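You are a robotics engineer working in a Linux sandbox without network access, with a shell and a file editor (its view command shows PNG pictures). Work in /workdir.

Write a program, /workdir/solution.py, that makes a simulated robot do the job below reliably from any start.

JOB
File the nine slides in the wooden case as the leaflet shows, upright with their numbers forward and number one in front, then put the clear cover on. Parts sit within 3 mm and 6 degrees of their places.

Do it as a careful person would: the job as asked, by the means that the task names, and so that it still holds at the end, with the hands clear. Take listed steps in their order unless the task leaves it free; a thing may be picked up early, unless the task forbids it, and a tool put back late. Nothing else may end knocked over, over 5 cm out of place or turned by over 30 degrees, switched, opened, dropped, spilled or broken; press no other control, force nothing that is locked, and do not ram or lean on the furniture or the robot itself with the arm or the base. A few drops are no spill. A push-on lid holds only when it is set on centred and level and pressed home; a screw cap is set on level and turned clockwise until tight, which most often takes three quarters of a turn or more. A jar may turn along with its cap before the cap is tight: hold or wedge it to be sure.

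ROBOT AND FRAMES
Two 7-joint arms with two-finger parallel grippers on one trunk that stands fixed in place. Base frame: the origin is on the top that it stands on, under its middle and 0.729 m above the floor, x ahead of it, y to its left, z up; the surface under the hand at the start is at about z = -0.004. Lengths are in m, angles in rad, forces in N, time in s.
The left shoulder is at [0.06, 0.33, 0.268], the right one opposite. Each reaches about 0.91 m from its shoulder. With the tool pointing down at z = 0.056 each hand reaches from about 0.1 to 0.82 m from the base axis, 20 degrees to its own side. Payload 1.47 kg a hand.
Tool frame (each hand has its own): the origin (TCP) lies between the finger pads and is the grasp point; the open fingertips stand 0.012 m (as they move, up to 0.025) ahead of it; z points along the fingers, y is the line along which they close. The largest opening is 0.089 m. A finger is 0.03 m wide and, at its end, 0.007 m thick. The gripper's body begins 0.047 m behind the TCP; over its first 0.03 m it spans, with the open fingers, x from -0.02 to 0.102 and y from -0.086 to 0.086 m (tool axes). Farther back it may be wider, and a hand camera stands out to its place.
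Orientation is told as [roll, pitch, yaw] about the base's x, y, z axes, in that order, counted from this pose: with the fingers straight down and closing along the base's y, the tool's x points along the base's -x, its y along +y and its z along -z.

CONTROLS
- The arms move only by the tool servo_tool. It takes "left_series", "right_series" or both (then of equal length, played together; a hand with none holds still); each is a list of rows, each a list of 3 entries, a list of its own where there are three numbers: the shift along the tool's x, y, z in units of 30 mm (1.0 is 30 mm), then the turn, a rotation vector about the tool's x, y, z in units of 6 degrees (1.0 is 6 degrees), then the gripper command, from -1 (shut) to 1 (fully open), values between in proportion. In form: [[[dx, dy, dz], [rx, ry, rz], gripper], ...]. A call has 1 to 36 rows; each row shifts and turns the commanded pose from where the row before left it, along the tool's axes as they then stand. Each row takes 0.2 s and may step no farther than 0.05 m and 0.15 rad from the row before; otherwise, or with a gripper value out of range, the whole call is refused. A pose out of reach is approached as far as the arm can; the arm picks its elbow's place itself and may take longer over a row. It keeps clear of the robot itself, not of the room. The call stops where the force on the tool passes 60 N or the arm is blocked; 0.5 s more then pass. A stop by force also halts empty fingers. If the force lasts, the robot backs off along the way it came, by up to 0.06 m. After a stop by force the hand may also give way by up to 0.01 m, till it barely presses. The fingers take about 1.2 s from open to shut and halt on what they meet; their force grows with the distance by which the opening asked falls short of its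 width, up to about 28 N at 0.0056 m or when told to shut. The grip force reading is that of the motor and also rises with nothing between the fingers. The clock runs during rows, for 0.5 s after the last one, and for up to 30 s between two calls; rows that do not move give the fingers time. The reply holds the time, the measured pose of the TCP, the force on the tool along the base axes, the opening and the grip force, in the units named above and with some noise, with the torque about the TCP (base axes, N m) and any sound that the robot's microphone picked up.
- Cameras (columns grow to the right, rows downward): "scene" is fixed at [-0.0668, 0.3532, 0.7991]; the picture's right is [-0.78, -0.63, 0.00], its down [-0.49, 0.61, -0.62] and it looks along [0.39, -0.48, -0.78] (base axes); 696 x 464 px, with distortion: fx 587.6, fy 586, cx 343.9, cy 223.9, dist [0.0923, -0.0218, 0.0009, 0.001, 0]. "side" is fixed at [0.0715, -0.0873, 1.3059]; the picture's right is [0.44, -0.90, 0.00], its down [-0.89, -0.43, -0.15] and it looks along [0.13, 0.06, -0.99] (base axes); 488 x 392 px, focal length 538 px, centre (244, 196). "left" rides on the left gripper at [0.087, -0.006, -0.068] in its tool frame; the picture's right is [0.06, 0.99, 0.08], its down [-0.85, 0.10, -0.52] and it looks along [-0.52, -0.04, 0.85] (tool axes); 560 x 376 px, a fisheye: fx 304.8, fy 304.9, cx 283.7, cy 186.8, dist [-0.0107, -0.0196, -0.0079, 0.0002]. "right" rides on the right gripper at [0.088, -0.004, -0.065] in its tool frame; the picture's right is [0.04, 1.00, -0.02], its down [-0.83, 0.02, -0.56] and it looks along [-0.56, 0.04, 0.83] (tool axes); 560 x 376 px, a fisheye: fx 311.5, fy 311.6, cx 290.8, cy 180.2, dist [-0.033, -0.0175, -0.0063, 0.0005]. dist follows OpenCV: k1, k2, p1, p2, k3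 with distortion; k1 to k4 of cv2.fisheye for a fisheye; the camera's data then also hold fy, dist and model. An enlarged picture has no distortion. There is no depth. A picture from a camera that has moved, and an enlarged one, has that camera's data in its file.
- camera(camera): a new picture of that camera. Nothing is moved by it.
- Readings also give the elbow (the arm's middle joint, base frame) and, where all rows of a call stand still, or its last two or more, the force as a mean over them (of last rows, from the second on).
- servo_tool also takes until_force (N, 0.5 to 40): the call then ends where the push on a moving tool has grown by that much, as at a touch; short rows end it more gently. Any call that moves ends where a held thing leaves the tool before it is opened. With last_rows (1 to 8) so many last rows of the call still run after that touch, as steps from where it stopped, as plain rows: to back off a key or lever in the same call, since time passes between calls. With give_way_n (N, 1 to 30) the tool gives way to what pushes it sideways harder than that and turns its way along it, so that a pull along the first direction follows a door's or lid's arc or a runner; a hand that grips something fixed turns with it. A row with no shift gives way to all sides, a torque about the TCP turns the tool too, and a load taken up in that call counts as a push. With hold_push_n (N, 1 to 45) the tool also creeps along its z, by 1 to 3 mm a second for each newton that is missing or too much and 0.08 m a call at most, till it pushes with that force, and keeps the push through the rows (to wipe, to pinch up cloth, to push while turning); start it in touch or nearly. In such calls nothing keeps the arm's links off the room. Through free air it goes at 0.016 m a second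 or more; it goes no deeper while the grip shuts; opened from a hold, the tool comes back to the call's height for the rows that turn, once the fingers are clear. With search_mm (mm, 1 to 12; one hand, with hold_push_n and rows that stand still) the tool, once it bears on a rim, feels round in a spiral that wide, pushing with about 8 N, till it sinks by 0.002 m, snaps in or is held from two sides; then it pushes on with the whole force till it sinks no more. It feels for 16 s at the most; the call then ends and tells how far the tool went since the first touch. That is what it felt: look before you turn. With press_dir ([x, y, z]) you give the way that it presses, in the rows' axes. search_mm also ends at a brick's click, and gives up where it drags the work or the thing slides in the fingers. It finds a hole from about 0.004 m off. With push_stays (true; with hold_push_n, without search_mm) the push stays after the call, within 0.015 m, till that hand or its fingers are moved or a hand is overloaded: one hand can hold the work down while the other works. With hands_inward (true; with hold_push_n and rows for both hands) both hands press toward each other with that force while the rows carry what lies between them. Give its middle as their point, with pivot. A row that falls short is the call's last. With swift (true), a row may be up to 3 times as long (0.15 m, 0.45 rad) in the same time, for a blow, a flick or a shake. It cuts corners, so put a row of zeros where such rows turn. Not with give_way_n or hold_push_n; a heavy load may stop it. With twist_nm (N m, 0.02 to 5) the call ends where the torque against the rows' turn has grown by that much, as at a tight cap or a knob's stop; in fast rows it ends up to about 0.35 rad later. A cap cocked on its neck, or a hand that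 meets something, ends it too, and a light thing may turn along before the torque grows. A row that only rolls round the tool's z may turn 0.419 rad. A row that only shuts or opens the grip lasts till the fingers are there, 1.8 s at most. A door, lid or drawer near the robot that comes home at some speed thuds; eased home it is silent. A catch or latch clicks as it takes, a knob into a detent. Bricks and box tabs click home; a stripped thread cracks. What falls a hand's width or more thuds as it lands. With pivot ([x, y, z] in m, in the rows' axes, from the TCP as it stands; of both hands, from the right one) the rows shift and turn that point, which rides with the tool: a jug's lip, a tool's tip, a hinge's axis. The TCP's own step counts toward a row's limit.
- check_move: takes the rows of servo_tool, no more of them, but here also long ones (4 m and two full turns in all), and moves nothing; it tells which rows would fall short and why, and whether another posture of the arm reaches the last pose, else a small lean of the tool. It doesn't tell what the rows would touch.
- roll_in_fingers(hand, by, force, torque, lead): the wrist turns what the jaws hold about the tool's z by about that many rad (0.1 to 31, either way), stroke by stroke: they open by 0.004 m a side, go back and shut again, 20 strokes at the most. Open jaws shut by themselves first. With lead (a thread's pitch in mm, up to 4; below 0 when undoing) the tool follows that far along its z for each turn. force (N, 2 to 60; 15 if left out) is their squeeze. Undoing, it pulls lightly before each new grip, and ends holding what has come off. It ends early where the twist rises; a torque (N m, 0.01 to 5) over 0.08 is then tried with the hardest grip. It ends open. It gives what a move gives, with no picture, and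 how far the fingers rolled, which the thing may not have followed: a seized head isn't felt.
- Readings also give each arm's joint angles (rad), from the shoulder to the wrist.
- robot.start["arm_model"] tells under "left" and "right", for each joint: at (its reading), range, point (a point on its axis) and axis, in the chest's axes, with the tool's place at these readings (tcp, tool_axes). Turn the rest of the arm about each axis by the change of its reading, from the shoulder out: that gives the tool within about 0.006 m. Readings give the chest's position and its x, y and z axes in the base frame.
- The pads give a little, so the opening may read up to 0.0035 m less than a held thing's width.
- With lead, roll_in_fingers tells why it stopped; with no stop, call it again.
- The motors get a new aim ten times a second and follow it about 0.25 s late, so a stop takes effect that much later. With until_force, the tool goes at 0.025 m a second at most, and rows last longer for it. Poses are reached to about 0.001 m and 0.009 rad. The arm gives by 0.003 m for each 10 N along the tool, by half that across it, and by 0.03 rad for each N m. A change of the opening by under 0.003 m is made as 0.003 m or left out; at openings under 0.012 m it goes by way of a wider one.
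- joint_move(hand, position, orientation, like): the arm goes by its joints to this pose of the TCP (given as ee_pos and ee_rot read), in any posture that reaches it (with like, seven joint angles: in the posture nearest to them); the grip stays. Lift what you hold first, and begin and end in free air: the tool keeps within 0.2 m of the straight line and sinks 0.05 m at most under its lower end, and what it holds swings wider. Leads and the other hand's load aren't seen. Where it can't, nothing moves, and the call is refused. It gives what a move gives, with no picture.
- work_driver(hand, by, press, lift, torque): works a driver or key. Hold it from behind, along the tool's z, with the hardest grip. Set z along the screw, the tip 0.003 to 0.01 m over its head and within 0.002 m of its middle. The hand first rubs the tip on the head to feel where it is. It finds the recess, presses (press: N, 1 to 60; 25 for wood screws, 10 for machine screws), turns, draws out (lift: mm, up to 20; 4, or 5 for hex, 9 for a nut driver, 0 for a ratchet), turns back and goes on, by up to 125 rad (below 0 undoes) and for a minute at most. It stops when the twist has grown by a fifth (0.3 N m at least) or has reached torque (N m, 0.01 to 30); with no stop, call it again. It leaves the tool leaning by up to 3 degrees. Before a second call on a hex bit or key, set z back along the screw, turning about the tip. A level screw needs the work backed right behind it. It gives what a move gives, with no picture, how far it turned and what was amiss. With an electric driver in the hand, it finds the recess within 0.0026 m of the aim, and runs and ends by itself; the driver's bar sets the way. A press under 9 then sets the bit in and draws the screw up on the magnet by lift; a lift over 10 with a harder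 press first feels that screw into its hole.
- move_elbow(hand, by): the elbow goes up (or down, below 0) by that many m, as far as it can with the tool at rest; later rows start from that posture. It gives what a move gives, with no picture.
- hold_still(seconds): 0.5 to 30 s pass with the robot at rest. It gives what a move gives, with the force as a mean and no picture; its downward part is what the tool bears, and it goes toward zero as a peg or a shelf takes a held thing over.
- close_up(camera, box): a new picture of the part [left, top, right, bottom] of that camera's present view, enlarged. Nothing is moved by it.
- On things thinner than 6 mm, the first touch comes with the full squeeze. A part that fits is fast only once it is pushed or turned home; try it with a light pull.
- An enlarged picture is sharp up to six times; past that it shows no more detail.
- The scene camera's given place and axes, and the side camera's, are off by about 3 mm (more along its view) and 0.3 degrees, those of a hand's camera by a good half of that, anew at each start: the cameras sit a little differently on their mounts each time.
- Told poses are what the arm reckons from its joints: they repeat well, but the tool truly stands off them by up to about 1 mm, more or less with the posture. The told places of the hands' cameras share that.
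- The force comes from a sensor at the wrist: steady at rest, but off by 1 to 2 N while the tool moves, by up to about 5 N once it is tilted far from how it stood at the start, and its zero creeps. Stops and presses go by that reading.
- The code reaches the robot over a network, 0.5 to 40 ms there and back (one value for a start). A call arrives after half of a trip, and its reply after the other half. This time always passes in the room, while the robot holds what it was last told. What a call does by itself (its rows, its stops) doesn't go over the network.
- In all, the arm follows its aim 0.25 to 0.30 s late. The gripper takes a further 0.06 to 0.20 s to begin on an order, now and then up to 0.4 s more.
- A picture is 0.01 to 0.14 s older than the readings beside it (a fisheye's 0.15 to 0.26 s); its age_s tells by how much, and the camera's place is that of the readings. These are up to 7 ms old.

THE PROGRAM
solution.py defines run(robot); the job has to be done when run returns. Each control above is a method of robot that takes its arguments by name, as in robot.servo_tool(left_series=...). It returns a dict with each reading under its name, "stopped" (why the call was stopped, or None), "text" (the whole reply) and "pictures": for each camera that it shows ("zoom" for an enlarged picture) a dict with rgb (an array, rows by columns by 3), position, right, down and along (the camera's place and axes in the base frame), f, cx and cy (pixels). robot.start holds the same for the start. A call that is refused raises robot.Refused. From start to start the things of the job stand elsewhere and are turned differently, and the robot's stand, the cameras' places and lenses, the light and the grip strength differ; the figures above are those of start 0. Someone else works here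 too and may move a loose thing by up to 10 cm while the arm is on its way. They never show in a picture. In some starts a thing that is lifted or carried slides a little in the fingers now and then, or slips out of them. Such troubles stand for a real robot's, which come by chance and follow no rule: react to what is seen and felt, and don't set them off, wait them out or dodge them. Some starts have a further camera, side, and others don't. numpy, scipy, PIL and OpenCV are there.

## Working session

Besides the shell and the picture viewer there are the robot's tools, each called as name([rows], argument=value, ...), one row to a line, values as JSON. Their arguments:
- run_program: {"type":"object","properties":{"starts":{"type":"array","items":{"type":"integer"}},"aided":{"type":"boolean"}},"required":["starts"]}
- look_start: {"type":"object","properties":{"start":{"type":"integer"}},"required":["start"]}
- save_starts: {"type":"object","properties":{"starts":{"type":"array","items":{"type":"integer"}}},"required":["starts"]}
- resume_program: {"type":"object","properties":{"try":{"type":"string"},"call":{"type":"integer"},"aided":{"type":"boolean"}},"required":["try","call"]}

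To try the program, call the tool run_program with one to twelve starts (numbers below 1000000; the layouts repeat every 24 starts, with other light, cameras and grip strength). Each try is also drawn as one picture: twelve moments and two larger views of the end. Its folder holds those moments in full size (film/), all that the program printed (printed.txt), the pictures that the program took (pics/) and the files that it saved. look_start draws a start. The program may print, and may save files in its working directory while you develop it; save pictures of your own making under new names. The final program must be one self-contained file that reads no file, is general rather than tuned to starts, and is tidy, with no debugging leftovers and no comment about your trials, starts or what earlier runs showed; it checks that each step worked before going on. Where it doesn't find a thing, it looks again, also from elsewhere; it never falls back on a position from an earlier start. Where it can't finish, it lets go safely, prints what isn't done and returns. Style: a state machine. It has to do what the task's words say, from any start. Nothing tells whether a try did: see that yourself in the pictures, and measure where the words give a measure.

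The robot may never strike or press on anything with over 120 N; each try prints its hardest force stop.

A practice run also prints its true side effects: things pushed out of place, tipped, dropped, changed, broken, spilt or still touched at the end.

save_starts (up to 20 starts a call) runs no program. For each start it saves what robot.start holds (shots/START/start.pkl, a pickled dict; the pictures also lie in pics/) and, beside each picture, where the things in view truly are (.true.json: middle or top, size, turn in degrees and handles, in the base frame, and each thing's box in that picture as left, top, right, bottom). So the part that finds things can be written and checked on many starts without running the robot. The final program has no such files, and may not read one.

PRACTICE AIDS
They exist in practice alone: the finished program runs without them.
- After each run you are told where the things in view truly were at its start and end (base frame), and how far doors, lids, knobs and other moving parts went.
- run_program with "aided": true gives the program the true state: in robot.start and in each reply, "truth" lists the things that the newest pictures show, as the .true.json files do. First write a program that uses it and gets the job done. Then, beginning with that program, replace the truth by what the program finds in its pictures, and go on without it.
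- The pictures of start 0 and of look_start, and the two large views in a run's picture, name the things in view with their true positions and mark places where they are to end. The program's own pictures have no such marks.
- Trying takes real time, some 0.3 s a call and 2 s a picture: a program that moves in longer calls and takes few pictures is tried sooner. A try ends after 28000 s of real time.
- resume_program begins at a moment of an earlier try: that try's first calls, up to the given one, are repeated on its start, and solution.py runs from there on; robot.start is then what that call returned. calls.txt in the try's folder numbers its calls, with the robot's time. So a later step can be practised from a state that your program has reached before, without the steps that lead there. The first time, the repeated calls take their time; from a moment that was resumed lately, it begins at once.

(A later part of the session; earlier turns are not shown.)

run_program(starts=[0], aided=true)

```text
start 0: the program ran to its end; ended at 13 s after 20 calls; force stops 0; side effects: none; picture: runs/003_start0/film.png
truly, at the start (base frame, m): wooden slide case middle [0.292, -0.016, 0.019], turned -96.0 degrees; red lecture slide middle [0.248, -0.227, 0.026], turned -76.0 degrees; yellow lecture slide middle [0.342, 0.174, 0.026], turned -82.0 degrees; blue lecture slide middle [0.301, 0.177, 0.026], turned 97.0 degrees; white lecture slide middle [0.219, 0.093, 0.026], turned -88.0 degrees; green lecture slide middle [0.309, -0.223, 0.026], turned 95.0 degrees; orange lecture slide middle [0.233, 0.158, 0.026], turned -77.0 degrees; black lecture slide middle [0.301, 0.09, 0.026], turned -102.0 degrees; pink lecture slide middle [0.346,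 -0.24, 0.026], turned -85.0 degrees; teal lecture slide middle [0.374, 0.087, 0.026], turned 99.0 degrees; clear slide cover middle [0.286, -0.139, 0.028], turned 90.0 degrees; lecture slide leaflet middle [0.526, -0.047, 0.128], turned -83.0 degrees; blue folder middle [0.593, -0.41, 0.255], turned -86.0 degrees; stack of papers middle [0.594, -0.407, 0.242], turned -87.0 degrees; black folder middle [0.595, -0.405, 0.229], turned -87.0 degrees; stack of papers middle [0.594, -0.406, 0.216], turned -89.0 degrees
truly, at the end (base frame, m): wooden slide case middle [0.292, -0.016, 0.019], turned -96.0 degrees; red lecture slide middle [0.248, -0.227, 0.026], turned -76.0 degrees; yellow lecture slide middle [0.342, 0.174, 0.026], turned -82.0 degrees; blue lecture slide middle [0.301, 0.177, 0.026], turned 97.0 degrees; white lecture slide middle [0.219, 0.093, 0.026], turned -88.0 degrees; green lecture slide middle [0.309, -0.223, 0.026], turned 95.0 degrees; orange lecture slide middle [0.233, 0.158, 0.026], turned -77.0 degrees; black lecture slide middle [0.301, 0.09, 0.026], turned -102.0 degrees; pink lecture slide middle [0.346, -0.24, 0.026], turned -85.0 degrees; teal lecture slide middle [0.374, 0.087, 0.026], turned 99.0 degrees; clear slide cover middle [0.303, -0.113, 0.028], turned 89.0 degrees; slide sorting board middle [0.291, -0.032, 0.004], turned -88.0 degrees; in tray middle [0.282, -0.444, 0.016], turned -88.0 degrees; pocket diary middle [0.402, 0.402, 0.003], turned -65.0 degrees; lecture slide leaflet middle [0.526, -0.047, 0.128], turned -83.0 degrees; orange folder middle [0.594, -0.406, 0.135], turned -87.0 degrees
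truly, parts that move: disc player play key slides from 0 (shut) to 2 (open) mm: -0 at the start, -0 to -0 on the way, -0 at the end
array([-0.0668,  0.3532,  0.7991]), 'right': array([-0.78  , -0.6258,  0.    ]), 'down': array([-0.4908,  0.6117, -0.6205]), 'along': array([ 0.3883, -0.484 , -0.7842]), 'f': 849.5, 'cx': 524.2, 'cy': 320.8, 'age_s': 0.056, 'rgb': (460, 696, 3)} None 0.94
zoom {'position': array([-0.0668,  0.3532,  0.7991]), 'right': array([-0.78  , -0.6258,  0.    ]), 'down': array([-0.4908,  0.6117, -0.6205]), 'along': array([ 0.3883, -0.484 , -0.7842]), 'f': 2081.9, 'cx': 449.9, 'cy': 13.8, 'age_s': 0.106, 'rgb': (460, 696, 3)} None 0.67
zoom {'position': array([-0.0668,  0.3532,  0.7991]), 'right': array([-0.78  , -0.6258,  0.    ]), 'down': array([-0.4908,  0.6117, -0.6205]), 'along': array([ 0.3883, -0.484 , -0.7842]), 'f': 1702.2, 'cx': 617.9, 'cy': -103.9, 'age_s': 0.08, 'rgb': (460, 696, 3)} None 0.52
zoom {'position': array([-0.0668,  0.3532,  0.7991]), 'right': array([-0.78  , -0.6258,  0.    ]), 'down': array([-0.4908,  0.6117, -0.6205]), 'along': array([ 0.3883, -0.484 , -0.7842]), 'f': 1927.4, 'cx': 230.3, 'cy': 242.7, 'age_s': 0.053, 'rgb': (460, 696, 3)} None 0.57
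move right [0.29, -0.016, 0.12] -> [0.2923, -0.0163, 0.1195] [-0.007, 0.0, -0.009] [1.271, -0.098, -0.337, 2.482, -0.051, 0.757, -2.159] None [] 9.1 1.65
zoom {'position': array([ 0.2045, -0.0187,  0.1857]), 'right': array([-0.0306,  0.9994,  0.0118]), 'down': array([0.8292, 0.0189, 0.5587]), 'along': array([ 0.5582,  0.0269, -0.8293]), 'f': 448.1, 'cx': 281.7, 'cy': 347.0, 'age_s': 0.2, 'rgb': (560, 560, 3)} None 0.74
move right [0.36, -0.016, 0.12] -> [0.3603, -0.0155, 0.1201] [0.009, 0.501, 0.005] [1.096, 0.361, -0.489, 1.937, 0.457, 1.346, -2.754] None [] 10.6 0.92
zoom {'position': array([ 0.3151, -0.0197,  0.2197]), 'right': array([-0.0268,  0.9987,  0.0414]), 'down': array([0.9954, 0.0229, 0.0933]), 'along': array([ 0.0922,  0.0437, -0.9948]), 'f': 448.1, 'cx': 281.7, 'cy': 347.0, 'age_s': 0.211, 'rgb': (560, 560, 3)} None 0.72
move right [0.29, -0.14, 0.12] -> [0.2896, -0.1405, 0.1197] [0.002, -0.003, 0.003] [1.068, -0.463, -0.401, 2.789, -0.25, 0.794, -2.264] None [] 12.0 1.1
move right [0.25, -0.23, 0.12] -> [0.2508, -0.2299, 0.1209] [0.0, 0.0, 0.004] [0.84, -0.902, -0.424, 3.018, -0.389, 1.018, -2.365] None [] 13.3 0.76
zoom {'position': array([ 0.1629, -0.2335,  0.1869]), 'right': array([-0.0421,  0.9991,  0.0152]), 'down': array([0.8292, 0.0264, 0.5583]), 'along': array([ 0.5573,  0.0361, -0.8295]), 'f': 789.3, 'cx': 282.2, 'cy': 220.5, 'age_s': 0.194, 'rgb': (560, 560, 3)} None 0.63
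```

look_start(start=12)

```text
clock: 0.0
left_ee_pos: [0.3972, 0.2373, 0.3352]
left_ee_rot: [0.002, 0.0, 0.0]
left_wrist_force: [0.1, -0.1, 0.1]
left_moment: [0.0, 0.01, 0.0]
left_grip_width: 0.0888
left_grasp_force: 0.0
left_joint angles: [0.77, -0.478, -0.386, 2.149, -0.176, 1.443, -2.695]
left_elbow: [0.008, 0.4079, 0.5509]
right_ee_pos: [0.4872, -0.0956, 0.3348]
right_ee_rot: [0.0, 0.0, 0.0]
right_wrist_force: [0.1, 0.1, 0.0]
right_moment: [-0.02, 0.01, 0.0]
right_grip_width: 0.0888
right_grasp_force: 0.0
right_joint angles: [0.36, 0.028, 0.145, 1.702, -0.005, 1.412, -2.637]
right_elbow: [0.1141, -0.3019, 0.559]
chest position: [0.0, 0.0001, 0.2681]
chest axes: [[1.0, 0.0002, 0.0], [-0.0002, 1.0, 0.0], [0.0, 0.0, 1.0]]
pictures: runs/004_start12/pics/000_scene.png, runs/004_start12/pics/000_right.png, runs/004_start12/pics/000_left.png, runs/004_start12/pics/000_side.png
```

```bash
cd /workdir; ls runs/003_start0 runs/003_start0/*/ | head -60; cut -c1-400 runs/003_start0/printed.txt | head -36; cat runs/003_start0/calls.txt | cut -c1-200 | head -8
```

```text
runs/003_start0:
calls.txt
film
film.png
pics
printed.txt
solution.py

runs/003_start0/film/:
00_0s.png
01_0s.png
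02_6s.png
03_6s.png
04_6s.png
05_6s.png
06_12s.png
07_12s.png
08_12s.png
09_12s.png
10_13s.png
11_13s.png

runs/003_start0/pics/:
000_left.json
000_left.png
000_right.json
000_right.png
000_scene.json
000_scene.png
000_side.json
000_side.png
003_right.json
003_right.png
004_zoom.json
004_zoom.png
007_zoom.json
007_zoom.png
008_zoom.json
008_zoom.png
009_zoom.json
009_zoom.png
010_zoom.json
010_zoom.png
012_right.json
012_right.png
013_zoom.json
013_zoom.png
015_right.json
015_right.png
016_zoom.json
016_zoom.png
019_right.json
019_right.png
021_right.json
021_right.png
022_zoom.json
022_zoom.png
[('wooden slide case', [0.292, -0.016, 0.019], -96.0), ('red lecture slide', [0.248, -0.227, 0.026], -76.0), ('yellow lecture slide', [0.342, 0.174, 0.026], -82.0)]
{'name': 'wooden slide case', 'centre': [0.292, -0.016, 0.019], 'size': [0.09, 0.194, 0.035], 'yaw': -96.0, 'tilt': 0, 'foot_top_z': [0.001, 0.037]}
move left [0.3, 0.33, 0.3] -> [0.3001, 0.3293, 0.3008] [0.004, 0.0, -0.002] [0.831, -1.016, -0.496, 2.478, -0.419, 1.616, -2.609] None [] 2.4 1.6
clock: 2.4
left_ee_pos: [0.3001, 0.3293, 0.3008]
left_ee_rot: [0.004, 0.0, -0.002]
left_wrist_force: [-0.2, 0.3, 0.0]
left_moment: [-0.04, -0.04, 0.0]
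left_grip_width: 0.0887
left_grasp_force: 0.1
left_joint angles: [0.831, -1.016, -0.496, 2.478, -0.419, 1.616, -2.609]
left_elbow: [-0.073, 0.513, 0.4621]
right_ee_pos: [0.3535, -0.1689, 0.3316]
right_ee_rot: [0.002, -0.002, 0.0]
right_wrist_force: [0.0, 0.0, 0.0]
right_moment: [0.0, 0.0, 0.01]
right_grip_width: 0.0887
right_grasp_force: 0.0
right_joint angles: [1.07, -0.552, -0.424, 2.201, -0.22, 1.454, -2.414]
right_elbow: [0.025, -0.439, 0.5431]
left joints allow a turn about the tool's z of: [1.745, -6.283]
chest position: [0.0001, 0.0001, 0.2681]
chest axes: [[1.0, 0.0, 0.0], [0.0, 1.0, 0.0], [0.0, 0.0, 1.0]]
move right [0.4, -0.05, 0.36] -> [0.3995, -0.0495, 0.3593] [-0.003, -0.451, 0.007] [1.07, -0.386, -0.185, 2.155, -0.464, 1.112, -2.103] None [] 3.9 1.08
taken ['stopped', 'text', 'taken', 'truth', 'pictures']
zoom {'position': array([ 0.2919, -0.0534,  0.3805]), 'right': array([-0.0482,  0.9989, -0.0049]), 'down': array([0.5027, 0.0285, 0.864 ]), 'along': array([ 0.863 ,  0.0392, -0.5035]), 'f': 379.6, 'cx': 281.7, 'cy': 393.8, 'age_s': 0.218, 'rgb': (560, 560, 3)} None 0.79
1.22 times; it has an f, cx and cy of its own ['stopped', 'text', '1.22 times; it has an f, cx and cy of its own', 'truth', 'pictures']
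move right [0.3, -0.33, 0.33] -> [0.298, -0.3302, 0.3299] [0.004, 0.0, 0.0] [0.892, -1.019, -0.489, 2.388, -0.414, 1.702, -2.58] None [] 6.3 1.51
zoom {'position': array([-0.0668,  0.3532,  0.7991]), 'right': array([-0.78  , -0.6258,  0.    ]), 'down': array([-0.4908,  0.6117, -0.6205]), 'along': array([ 0.3883, -0.484 , -0.7842]), 'f': 849.5, 'cx': 524.2, 'cy': 320.8, 'age_s': 0.056, 'rgb': (460, 696, 3)} None 0.94
zoom {'position': array([-0.0668,  0.3532,  0.7991]), 'right': array([-0.78  , -0.6258,  0.    ]), 'down': array([-0.4908,  0.6117, -0.6205]), 'along': array([ 0.3883, -0.484 , -0.7842]), 'f': 2081.9, 'cx': 449.9, 'cy': 13.8, 'age_s': 0.106, 'rgb': (460, 696, 3)} None 0.67
zoom {'position': array([-0.0668,  0.3532,  0.7991]), 'right': array([-0.78  , -0.6258,  0.    ]), 'down': array([-0.4908,  0.6117, -0.6205]), 'along': array([ 0.3883, -0.484 , -0.7842]), 'f': 1702.2, 'cx': 617.9, 'cy': -103.9, 'age_s': 0.08, 'rgb': (460, 696, 3)} None 0.52
zoom {'position': array([-0.0668,  0.3532,  0.7991]), 'right': array([-0.78  , -0.6258,  0.    ]), 'down': array([-0.4908,  0.6117, -0.6205]), 'along': array([ 0.3883, -0.484 , -0.7842]), 'f': 1927.4, 'cx': 230.3, 'cy': 242.7, 'age_s': 0.053, 'rgb': (460, 696, 3)} None 0.57
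move right [0.29, -0.016, 0.12] -> [0.2923, -0.0163, 0.1195] [-0.007, 0.0, -0.009] [1.271, -0.098, -0.337, 2.482, -0.051, 0.757, -2.159] None [] 9.1 1.65
zoom {'position': array([ 0.2045, -0.0187,  0.1857]), 'right': array([-0.0306,  0.9994,  0.0118]), 'down': array([0.8292, 0.0189, 0.5587]), 'along': array([ 0.5582,  0.0269, -0.8293]), 'f': 448.1, 'cx': 281.7, 'cy': 347.0, 'age_s': 0.2, 'rgb': (560, 560, 3)} None 0.74
move right [0.36, -0.016, 0.12] -> [0.3603, -0.0155, 0.1201] [0.009, 0.501, 0.005] [1.096, 0.361, -0.489, 1.937, 0.457, 1.346, -2.754] None [] 10.6 0.92
zoom {'position': array([ 0.3151, -0.0197,  0.2197]), 'right': array([-0.0268,  0.9987,  0.0414]), 'down': array([0.9954, 0.0229, 0.0933]), 'along': array([ 0.0922,  0.0437, -0.9948]), 'f': 448.1, 'cx': 281.7, 'cy': 347.0, 'age_s': 0.211, 'rgb': (560, 560, 3)} None 0.72
1 2.4 s servo_tool
2 3.9 s servo_tool
3 4.0 s camera
4 4.0 s close_up
5 6.3 s servo_tool
6 6.4 s close_up
7 6.4 s close_up
8 6.5 s close_up
```

View /workdir/runs/004_start12/pics/000_scene.png

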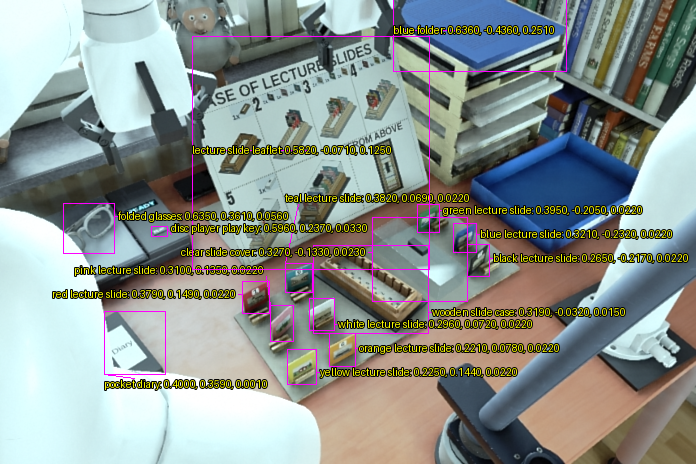

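```bash
cd /workdir && cat > mont.py <<'EOF'
import sys, cv2, numpy as np
def mont(ims, cols, out=None, scale=1.0):
    ims=[cv2.imread(i) if isinstance(i,str) else i for i in ims]
    ims=[cv2.cvtColor(i,cv2.COLOR_GRAY2BGR) if i.ndim==2 else i for i in ims]
    h=max(i.shape[0] for i in ims); w=max(i.shape[1] for i in ims)
    rows=(len(ims)+cols-1)//cols
    M=np.zeros((rows*h,cols*w,3),np.uint8)
    for k,i in enumerate(ims):
        M[k//cols*h:k//cols*h+i.shape[0],k%cols*w:k%cols*w+i.shape[1]]=i
    if scale!=1: M=cv2.resize(M,None,fx=scale,fy=scale,interpolation=cv2.INTER_AREA if scale<1 else cv2.INTER_CUBIC)
    if out: cv2.imwrite(out,M)
    return M
if __name__=='__main__':
    mont(sys.argv[4:],int(sys.argv[2]),sys.argv[1],float(sys.argv[3]))
EOF
P=runs/003_start0/pics; python3 mont.py v/a.png 2 1 $P/007_zoom.png $P/008_zoom.png $P/009_zoom.png $P/010_zoom.png;  python3 -c "
import cv2
from mont import mont
P='runs/003_start0/pics/'
mont([cv2.imread(P+n+'_zoom.png')[::-1,::-1] for n in ['004','013','016','022']],2,'v/b.png',1.2)"
```

```text
(no output)
```

View /workdir/v/a.png

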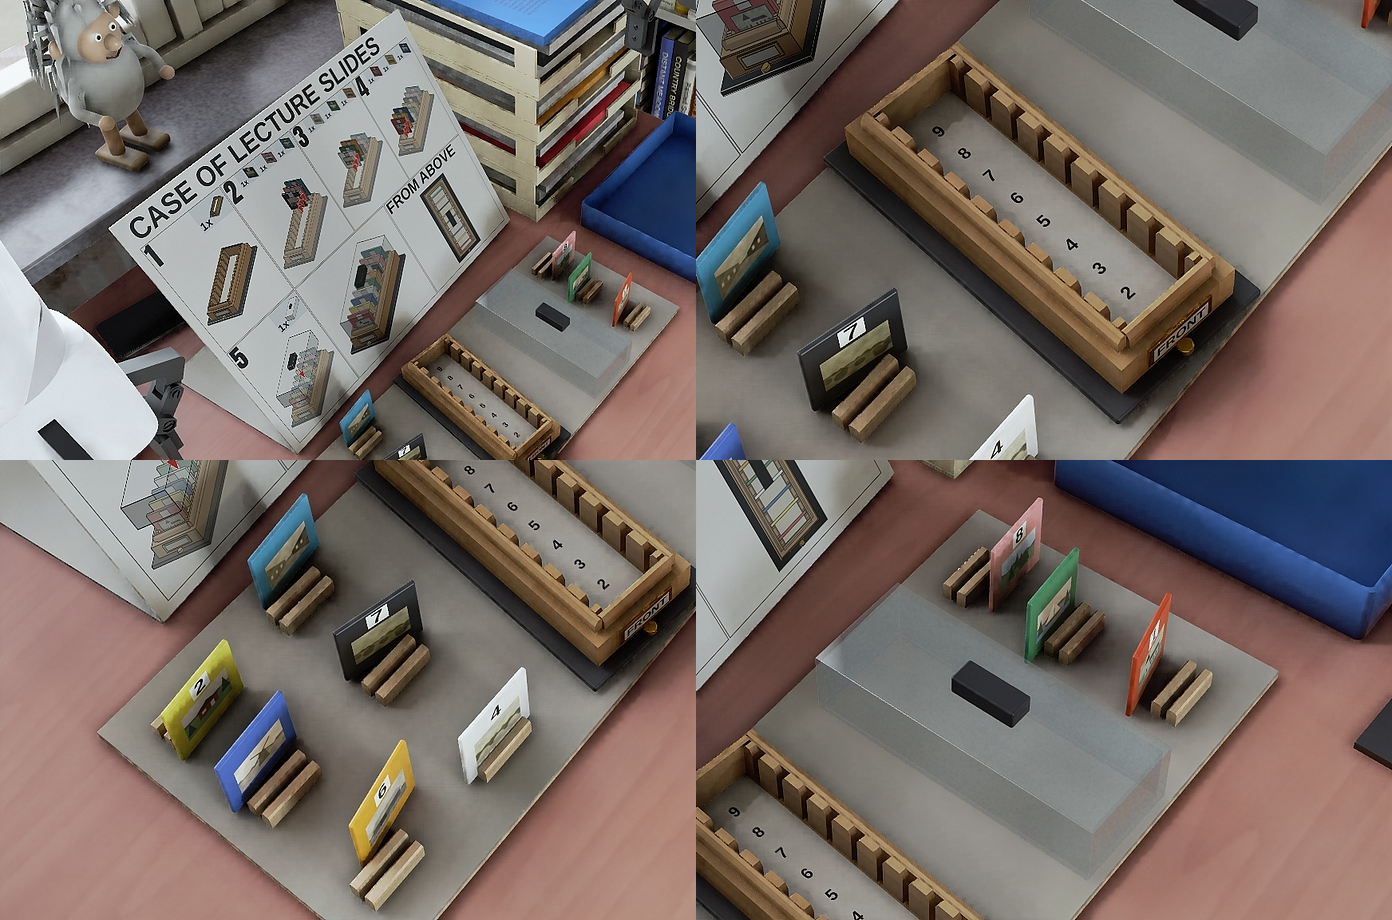

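View /workdir/v/b.png

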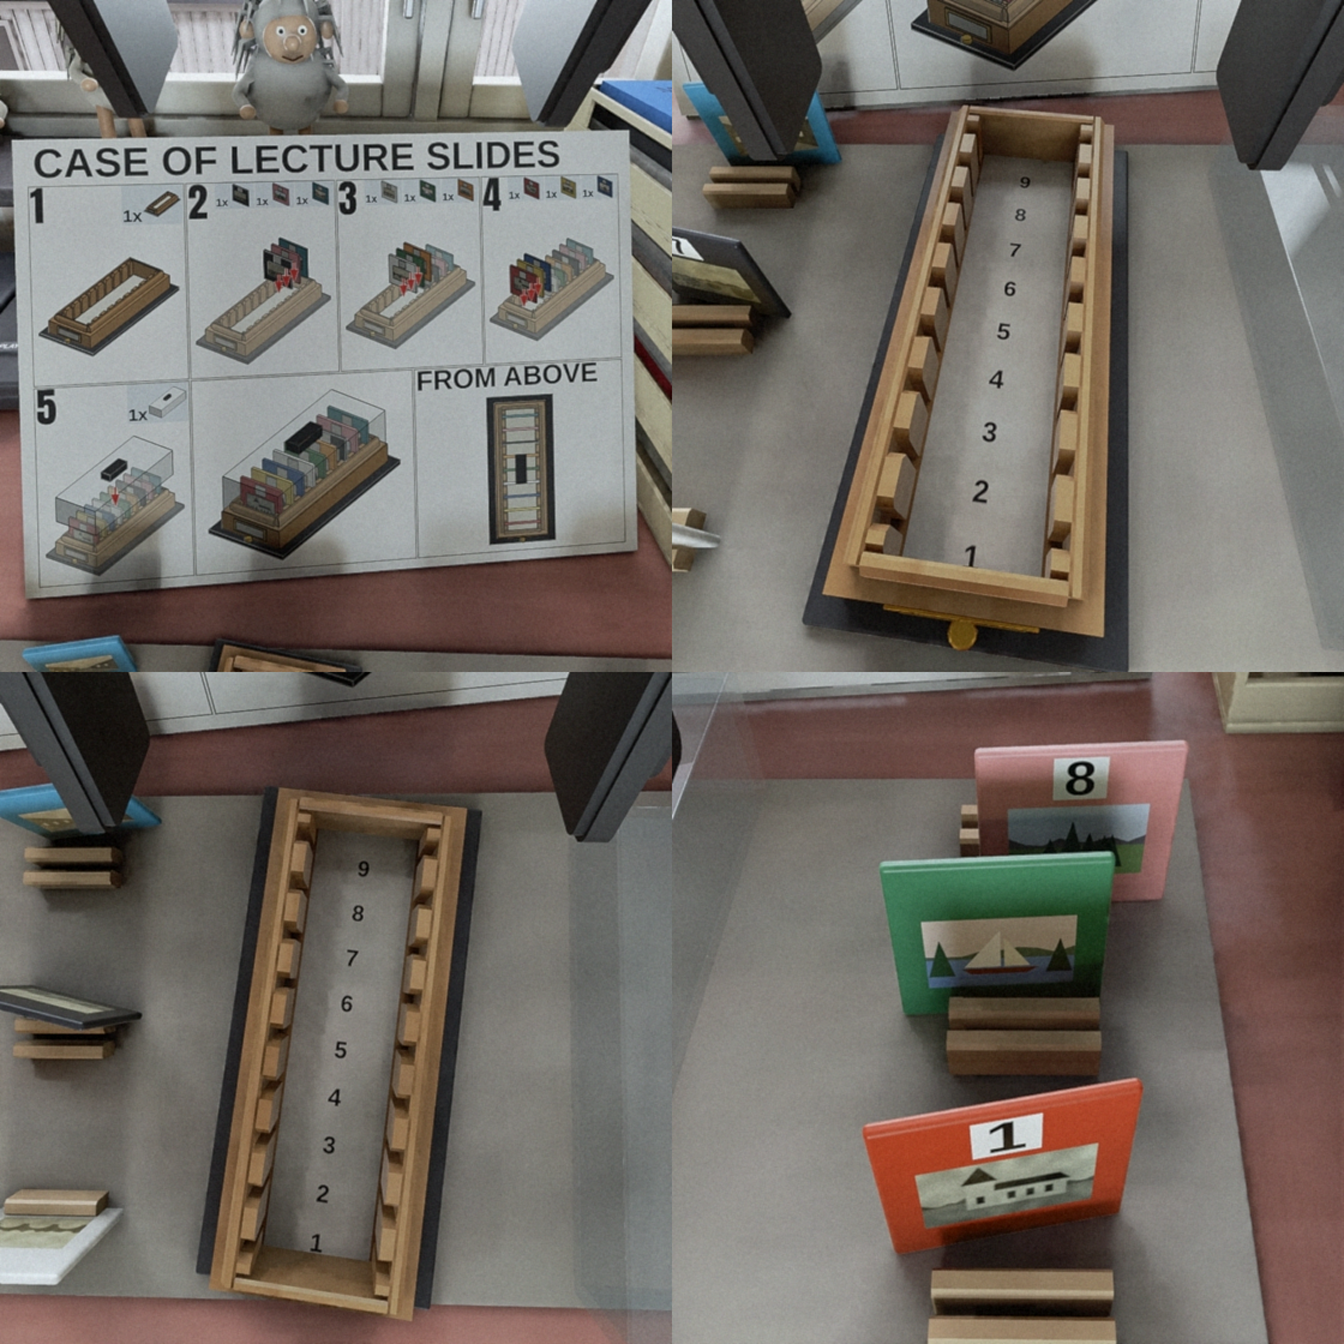

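```bash
cd /workdir && python3 -c "
from mont import mont
mont([f'shots/{i}/pics/000_scene.png' for i in range(1,13)],3,'v/a.png',0.75)
mont([f'shots/{i}/pics/000_scene.png' for i in range(13,25)],3,'v/b.png',0.75)"
```

```text
(no output)
```

View /workdir/v/a.png

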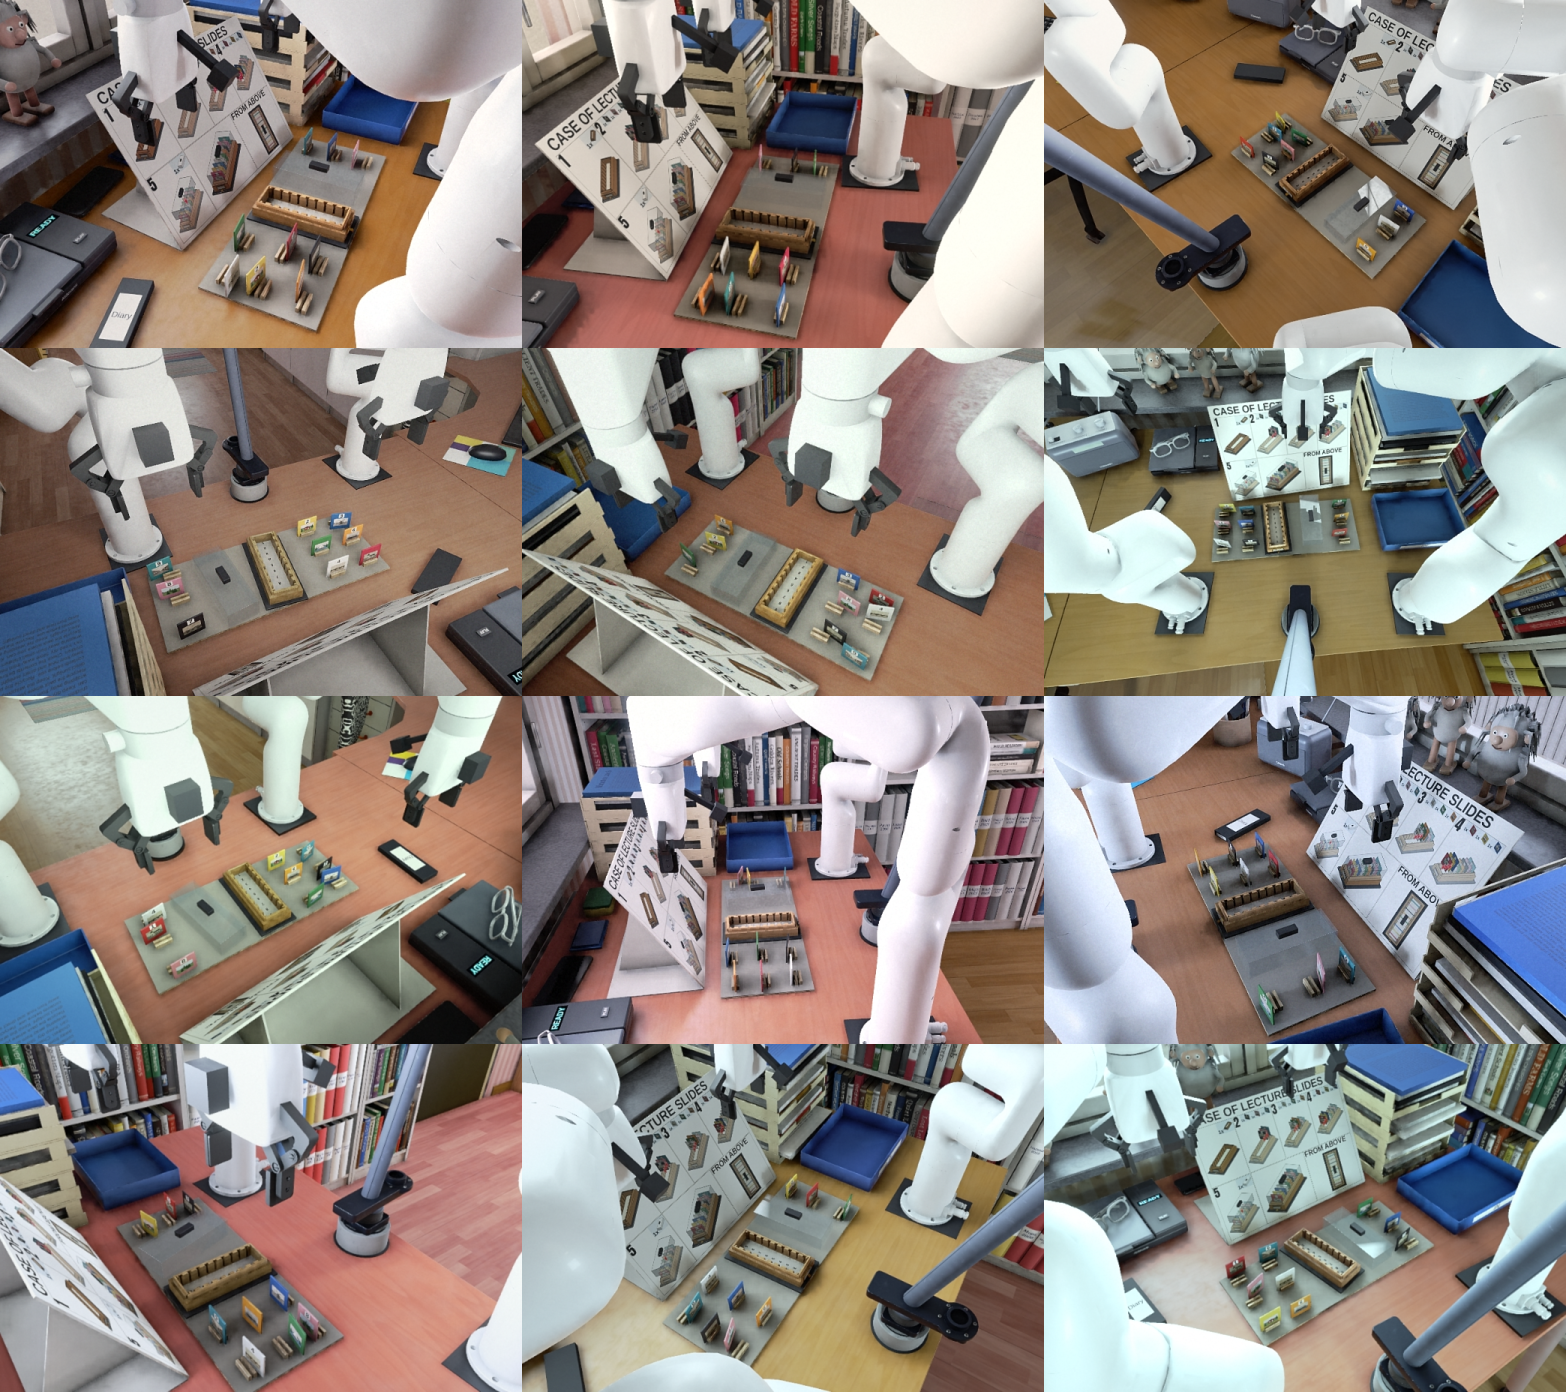

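View /workdir/v/b.png

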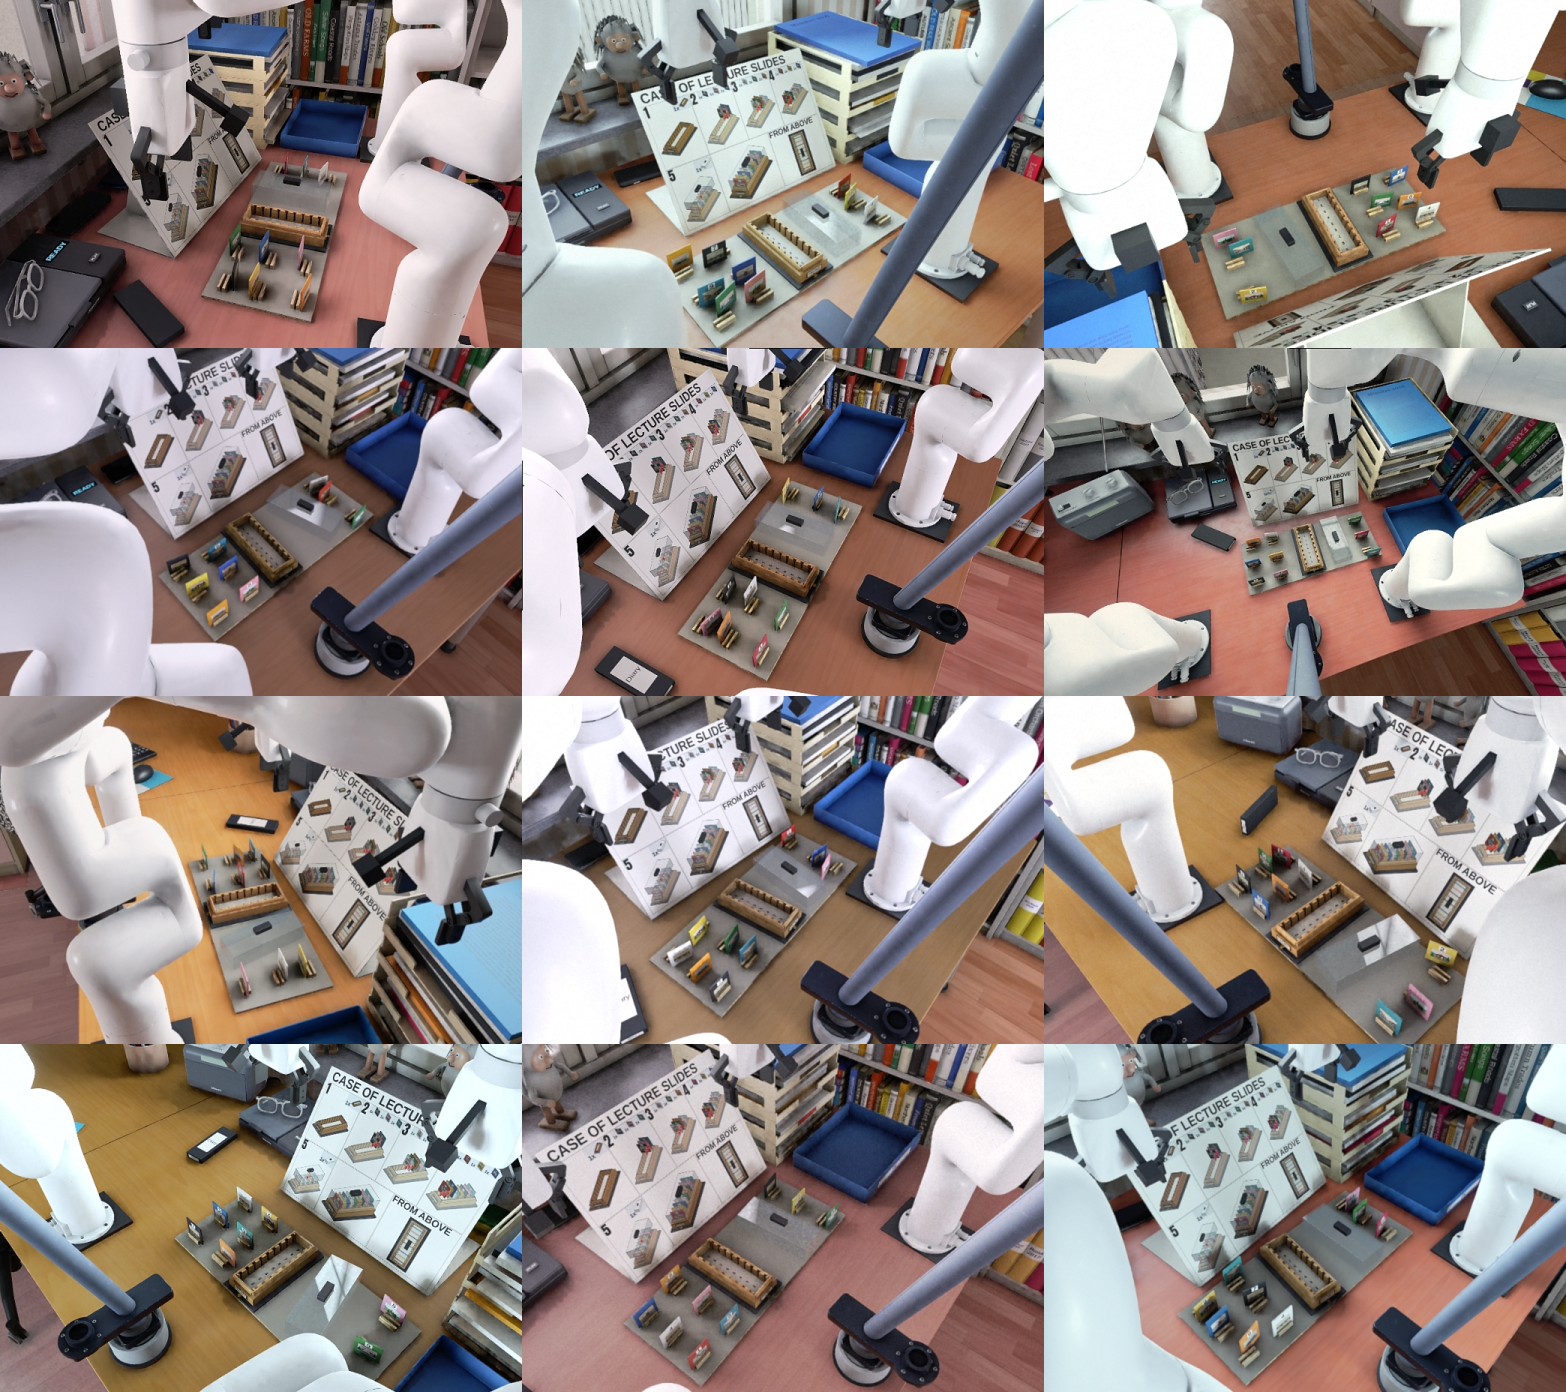

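```bash
cd /workdir && python3 -c "
import pickle, numpy as np
from scipy.spatial.transform import Rotation as Rot
np.set_printoptions(precision=3,suppress=True,linewidth=160)
R0=np.diag([-1.,1,-1]); A=[];E=[]
for s in range(28):
    d=pickle.load(open(f'shots/{s}/start.pkl','rb'))
    for h in ['left','right']:
        R=Rot.from_euler('xyz',d[h+'_ee_rot']).as_matrix()@R0; p=d['pictures'][h]
        A.append(np.r_[R.T@(p['position']-d[h+'_ee_pos']),R.T@p['along'],R.T@p['right'],p['f'],p['cx'],p['cy'],p['rgb'].shape[:2],p.get('model')=='fisheye'])
    E.append(np.r_[d['left_ee_pos'],d['right_ee_pos'],d['left_ee_rot'],d['right_ee_rot'],d['left_joint angles'],d['right_joint angles']])
for A in (np.array(A),np.array(E)): print(A.min(0),A.max(0),A.mean(0),sep='\n')
"
cat > lib0.py <<'EOF'
import numpy as np, time, cv2, pickle
from scipy.spatial.transform import Rotation as Rot
R0=np.diag([-1.,1,-1])
def ori(r,p,y): return Rot.from_euler('xyz',[r,p,y]).as_matrix()@R0
class Cam:
    def __init__(s,p):
        s.p=p; s.pos=np.array(p['position'],float); M=np.array([p['right'],p['down'],p['along']],float)
        u,_,v=np.linalg.svd(M); s.R=u@v
        s.f=np.array([p['f'],p.get('fy',p['f'])]); s.c=np.array([p['cx'],p['cy']]); s.k=np.array(p['dist']) if p.get('model')=='fisheye' else None
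    def proj(s,P):
        q=(np.asarray(P,float)-s.pos)@s.R.T
        if s.k is None: return q[...,:2]/q[...,2:]*s.f+s.c
        r=np.hypot(q[...,0],q[...,1])+1e-12; t=np.arctan2(r,q[...,2]); t2=t*t
        d=t*(1+t2*(s.k[0]+t2*(s.k[1]+t2*(s.k[2]+t2*s.k[3]))))
        return q[...,:2]*(d/r)[...,None]*s.f+s.c
    def ray(s,uv):
        x=(np.asarray(uv,float)-s.c)/s.f
        v=np.concatenate([x,np.ones(x.shape[:-1]+(1,))],-1)@s.R
        return v/np.linalg.norm(v,axis=-1,keepdims=True)
class X:
    def __init__(s,robot):
        s.robot=robot; s.r=robot.start; s.g={'left':1.,'right':1.}; s.mount={}
        for h in s.g:
            p,R=s.pose(h); pic=s.r['pictures'][h] if h in s.r['pictures'] else robot.camera(camera=h)['pictures'][h]; c=Cam(pic); s.mount[h]=(R.T@(c.pos-p),c.R@R,c)
    def pose(s,h): return np.array(s.r[h+'_ee_pos']),ori(*s.r[h+'_ee_rot'])
    def move(s,h,p,R,g=None,n=None,**kw):
        if g is not None: s.g[h]=g
        p0,Ra=s.pose(h)
        w=Rot.from_matrix(Ra.T@R).as_rotvec(); d=np.array(p)-p0
        n=n or int(max(1,np.ceil(np.linalg.norm(d)/0.04),np.ceil(np.linalg.norm(w)/0.13)))
        rows=[]; Rc=Ra
        for i in range(n):
            rows.append([list(Rc.T@d/n/0.03),list(w/n/np.radians(6)),s.g[h]]); Rc=Rc@Rot.from_rotvec(w/n).as_matrix()
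        r=s.r=s.robot.servo_tool(**{h+'_series':rows},**kw)
        p1,R1=s.pose(h)
        print('move',h,np.round(p,4),'err',np.round((p1-p)*1e3,1),np.round(Rot.from_matrix(R1@R.T).as_rotvec()*1e3),r[h+'_joint angles'],r['stopped'],r[h+'_grip_width'],r[h+'_wrist_force'],r['clock'])
        return r
    def cam(s,h):
        p,R=s.pose(h); o,M,c=s.mount[h]; c.pos=p+R@o; c.R=M@R.T; return c
    def zoom(s,h,P,half,tag=''):
        c=s.cam(h); u=c.proj(P); k=half/np.linalg.norm(np.array(P)-c.pos)*c.f[0]
        box=[int(u[0]-k),int(u[1]-k),int(u[0]+k),int(u[1]+k)]
        try: r=s.robot.close_up(camera=h,box=box)
        except s.robot.Refused as e: print('refused',box,e); return
        print('zoom',tag,box,r['text'],r['pictures']['zoom']['f'],r['pictures']['zoom']['rgb'].shape, Cam(r['pictures']['zoom']).proj(P).round())
        return r
    def aim(s,h,P,dist,pitch,yaw,roll=0,g=None):
        R=ori(roll,pitch,yaw); o,M,c=s.mount[h]
        return s.move(h,np.array(P)-dist*(R@M[2])-R@o,R,g)
EOF
cat lib0.py > solution.py; cat >> solution.py <<'EOF'
def run(robot):
    x=X(robot); T={t['name']:t for t in robot.start['truth']}
    c=np.array(T['wooden slide case']['centre']); v=np.array(T['clear slide cover']['centre'])
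    x.move('left',[0.32,0.33,0.3],ori(0,0,0))
    for pitch,yaw,dist in [(0.55,0,0.22),(0,0,0.2),(-0.3,0,0.24),(0,1.57,0.19),(-0.35,1.57,0.25),(0.55,1.57,0.2),(0,3.14,0.2),(0,4.5,0.2)]:
        x.aim('right',c,dist,pitch,yaw); x.aim('right',c,dist,pitch,yaw)
        robot.camera(camera='right')
        x.zoom('right',c,0.115,'all')
        x.zoom('right',c+[-0.065,0,0.005],0.045,'front')
        x.zoom('right',c+[0.065,0,0.005],0.045,'back')
        r=x.zoom('right',v,0.11,'cover')
    x.move('right',[0.3,-0.05,0.2],ori(0,0,3))
    x.move('right',[0.3,-0.05,0.2],ori(0,0,1.57))
    x.move('left',[0.3,0.15,0.25],ori(0,0,-1.4))
    P=np.array([0.3,-0.05,0.2])
    x.aim('left',P+[0,0,0.03],0.25,-0.95,-1.57)
    x.move('right',P,ori(0,0,1.57),g=-0.7)
    x.zoom('left',P+[0,0,0.02],0.06,'fingers side')
    for g in [1,0,-0.5,-0.75,-0.85,-1]:
        x.move('right',P,ori(0,0,0),g=g); x.move('right',P,ori(0,0,0),g=g,n=4)
        x.zoom('left',P+[0,0,0.02],0.07,'fingers')
        print(x.r['right_ee_pos'],x.r['right_grasp_force'])
    for d in [0.0003,0.0003,0.0003,-0.0005,-0.0005,0.001,0.002,-0.002,0.01,-0.01]:
        p,R=x.pose('right'); x.move('right',p+[d,d,0],R)
EOF
```

```text
[  0.081  -0.006  -0.071  -0.589  -0.069   0.808  -0.102   0.994  -0.099 285.7   263.2   176.7   376.    560.      1.   ]
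[  0.093   0.006  -0.064  -0.442   0.071   0.897   0.103   1.      0.089 328.1   296.8   199.3   376.    560.      1.   ]
[  0.087  -0.001  -0.067  -0.515  -0.005   0.855  -0.001   0.998   0.006 308.741 279.371 186.359 376.    560.      1.   ]
[ 0.362 -0.043  0.225  0.348 -0.541  0.252 -0.002 -0.004 -0.002 -0.002 -0.002 -0.004 -0.897 -0.953 -1.171  1.676 -0.85   1.136 -2.752 -1.169 -0.831 -1.48
  1.702 -0.578  1.162 -2.731]
[ 0.491  0.453  0.351  0.549 -0.004  0.352  0.002  0.002  0.005  0.003  0.002  0.002  1.56   0.199  0.705  2.286  0.363  1.518  2.796  1.798  0.143  0.752
  2.318  0.286  1.677  2.688]
[ 0.419  0.159  0.296  0.412 -0.22   0.303 -0.    -0.     0.    -0.    -0.     0.     0.791 -0.322 -0.291  2.061 -0.156  1.339 -2.13   0.849 -0.448 -0.428
  2.12  -0.218  1.383 -1.97 ]
```

run_program(starts=[22], aided=true)

```text
start 22: the program ran to its end; ended at 56 s after 91 calls; force stops 0; side effects: none; picture: runs/005_start22/film.png
truly, at the start (base frame, m): wooden slide case middle [0.283, -0.052, 0.016], turned -89.0 degrees; red lecture slide middle [0.205, -0.297, 0.023], turned 96.0 degrees; yellow lecture slide middle [0.355, 0.045, 0.023], turned -89.0 degrees; blue lecture slide middle [0.285, 0.128, 0.023], turned -89.0 degrees; white lecture slide middle [0.354, 0.128, 0.023], turned 91.0 degrees; green lecture slide middle [0.275, -0.297, 0.023], turned -73.0 degrees; orange lecture slide middle [0.229, 0.032, 0.023], turned 88.0 degrees; black lecture slide middle [0.215, 0.127, 0.023], turned -89.0 degrees; pink lecture slide middle [0.37, -0.278, 0.023], turned -93.0 degrees; teal lecture slide middle [0.285, 0.044, 0.023], turned -89.0 degrees; clear slide cover middle [0.296, -0.176, 0.025], turned 105.0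 degrees; stack of papers middle [0.567, -0.477, 0.231], turned -87.0 degrees; blue folder middle [0.578, -0.483, 0.252], turned -90.0 degrees; black folder middle [0.577, -0.475, 0.217], turned -90.0 degrees; stack of papers middle [0.569, -0.478, 0.205], turned -91.0 degrees; stack of papers middle [0.587, -0.475, 0.151], turned -92.0 degrees
truly, at the end (base frame, m): wooden slide case middle [0.283, -0.052, 0.016], turned -89.0 degrees; red lecture slide middle [0.205, -0.297, 0.023], turned 96.0 degrees; yellow lecture slide middle [0.355, 0.045, 0.023], turned -89.0 degrees; blue lecture slide middle [0.285, 0.128, 0.023], turned -89.0 degrees; white lecture slide middle [0.354, 0.128, 0.023], turned 91.0 degrees; green lecture slide middle [0.275, -0.297, 0.023], turned -73.0 degrees; orange lecture slide middle [0.229, 0.032, 0.023], turned 88.0 degrees; black lecture slide middle [0.215, 0.127, 0.023], turned -89.0 degrees; pink lecture slide middle [0.37, -0.278, 0.023], turned -93.0 degrees; teal lecture slide middle [0.285, 0.044, 0.023], turned -89.0 degrees; clear slide cover middle [0.296, -0.176, 0.025], turned 105.0 degrees; slide sorting board middle [0.287, -0.086, 0.001], turned -89.0 degrees; lecture slide leaflet middle [0.557, -0.086, 0.125], turned -89.0 degrees; disc player play key middle [0.594, 0.198, 0.032], slid to -0.0 (shut 0.0, open 0.002); pocket diary middle [0.439, 0.363, 0.0], turned -80.0 degrees
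truly, parts that move: disc player play key slides from 0 (shut) to 2 (open) mm: -0 at the start, -0 to -0 on the way, -0 at the end
76.2 (560, 560, 3) [285. 257.]
[0.2997, -0.0498, 0.1998] 0.2
move right [ 0.3  -0.05  0.2 ] err [-0.2  0.3  0.7] [ 3. -2.  0.] [2.559, -1.485, -1.075, 2.318, -1.159, 1.862, -1.323] None 0.0069 [-0.1, -0.3, -0.1] 44.6
move right [ 0.3  -0.05  0.2 ] err [ 0.5 -0.4 -0.6] [-1.  3.  0.] [2.56, -1.484, -1.08, 2.313, -1.157, 1.864, -1.326] None 0.0069 [-0.1, -0.2, -0.4] 45.9
zoom fingers [210, 158, 366, 314] 3.22 times; it has an f, cx and cy of its own 976.2 (560, 560, 3) [285. 257.]
[0.3005, -0.0504, 0.1994] 0.0
move right [ 0.3  -0.05  0.2 ] err [-0.1  0.   0.2] [-1.  3.  0.] [2.562, -1.48, -1.079, 2.311, -1.154, 1.864, -1.325] None 0.0 [-0.1, -0.2, -0.3] 47.2
move right [ 0.3  -0.05  0.2 ] err [-0.2  0.   0.2] [-2. -9. -0.] [2.56, -1.477, -1.075, 2.32, -1.161, 1.861, -1.321] None 0.0 [-0.1, -0.3, 0.0] 48.5
zoom fingers [210, 158, 366, 314] 3.22 times; it has an f, cx and cy of its own 976.2 (560, 560, 3) [285. 257.]
[0.2998, -0.05, 0.2002] 23.0
move right [ 0.3001 -0.0497  0.2002] err [-0.4 -0.3  0. ] [0. 0. 0.] [2.56, -1.477, -1.075, 2.32, -1.161, 1.862, -1.321] None 0.0 [-0.1, -0.4, 0.1] 49.3
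move right [ 0.3    -0.0497  0.2002] err [0.2 0.4 0. ] [0. 0. 0.] [2.562, -1.477, -1.079, 2.316, -1.161, 1.861, -1.323] None 0.0 [-0.3, -0.4, 0.0] 50.0
move right [ 0.3005 -0.049   0.2002] err [-0.3 -0.3  0. ] [0. 0. 0.] [2.562, -1.477, -1.077, 2.316, -1.161, 1.861, -1.323] None 0.0 [-0.2, -0.4, -0.1] 50.8
move right [ 0.2997 -0.0498  0.2002] err [0.5 0.5 0. ] [0. 0. 0.] [2.562, -1.477, -1.077, 2.316, -1.161, 1.861, -1.323] None 0.0 [-0.2, -0.3, 0.0] 51.5
move right [ 0.2997 -0.0498  0.2002] err [-0.3 -0.2  0.1] [0. 0. 0.] [2.559, -1.477, -1.077, 2.32, -1.159, 1.861, -1.321] None 0.0 [-0.3, -0.1, 0.0] 52.3
move right [ 0.3004 -0.049   0.2003] err [-0.2 -0.4 -0.2] [0. 0. 0.] [2.562, -1.475, -1.079, 2.316, -1.161, 1.861, -1.323] None 0.0 [-0.3, -0.4, 0.0] 53.0
move right [ 0.3022 -0.0474  0.2001] err [-0.4  0.  -0.3] [0. 0. 0.] [2.566, -1.473, -1.082, 2.309, -1.164, 1.859, -1.325] None 0.0 [-0.1, -0.4, -0.1] 53.7
move right [ 0.2998 -0.0494  0.1998] err [0.8 0.3 0.3] [0. 0. 0.] [2.56, -1.473, -1.079, 2.316, -1.161, 1.859, -1.323] None 0.0 [-0.1, -0.4, -0.1] 54.5
move right [ 0.3106 -0.0391  0.2001] err [-0.2 -0.9 -0.2] [-2.  2. -2.] [2.595, -1.475, -1.093, 2.271, -1.183, 1.868, -1.335] None 0.0 [-0.1, -0.4, -0.4] 55.2
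move right [ 0.3004 -0.05    0.1999] err [0.2 0.9 0. ] [ 4. -4.  2.] [2.566, -1.484, -1.075, 2.316, -1.166, 1.866, -1.319] None 0.0 [0.0, -0.3, -0.1] 56.0
```

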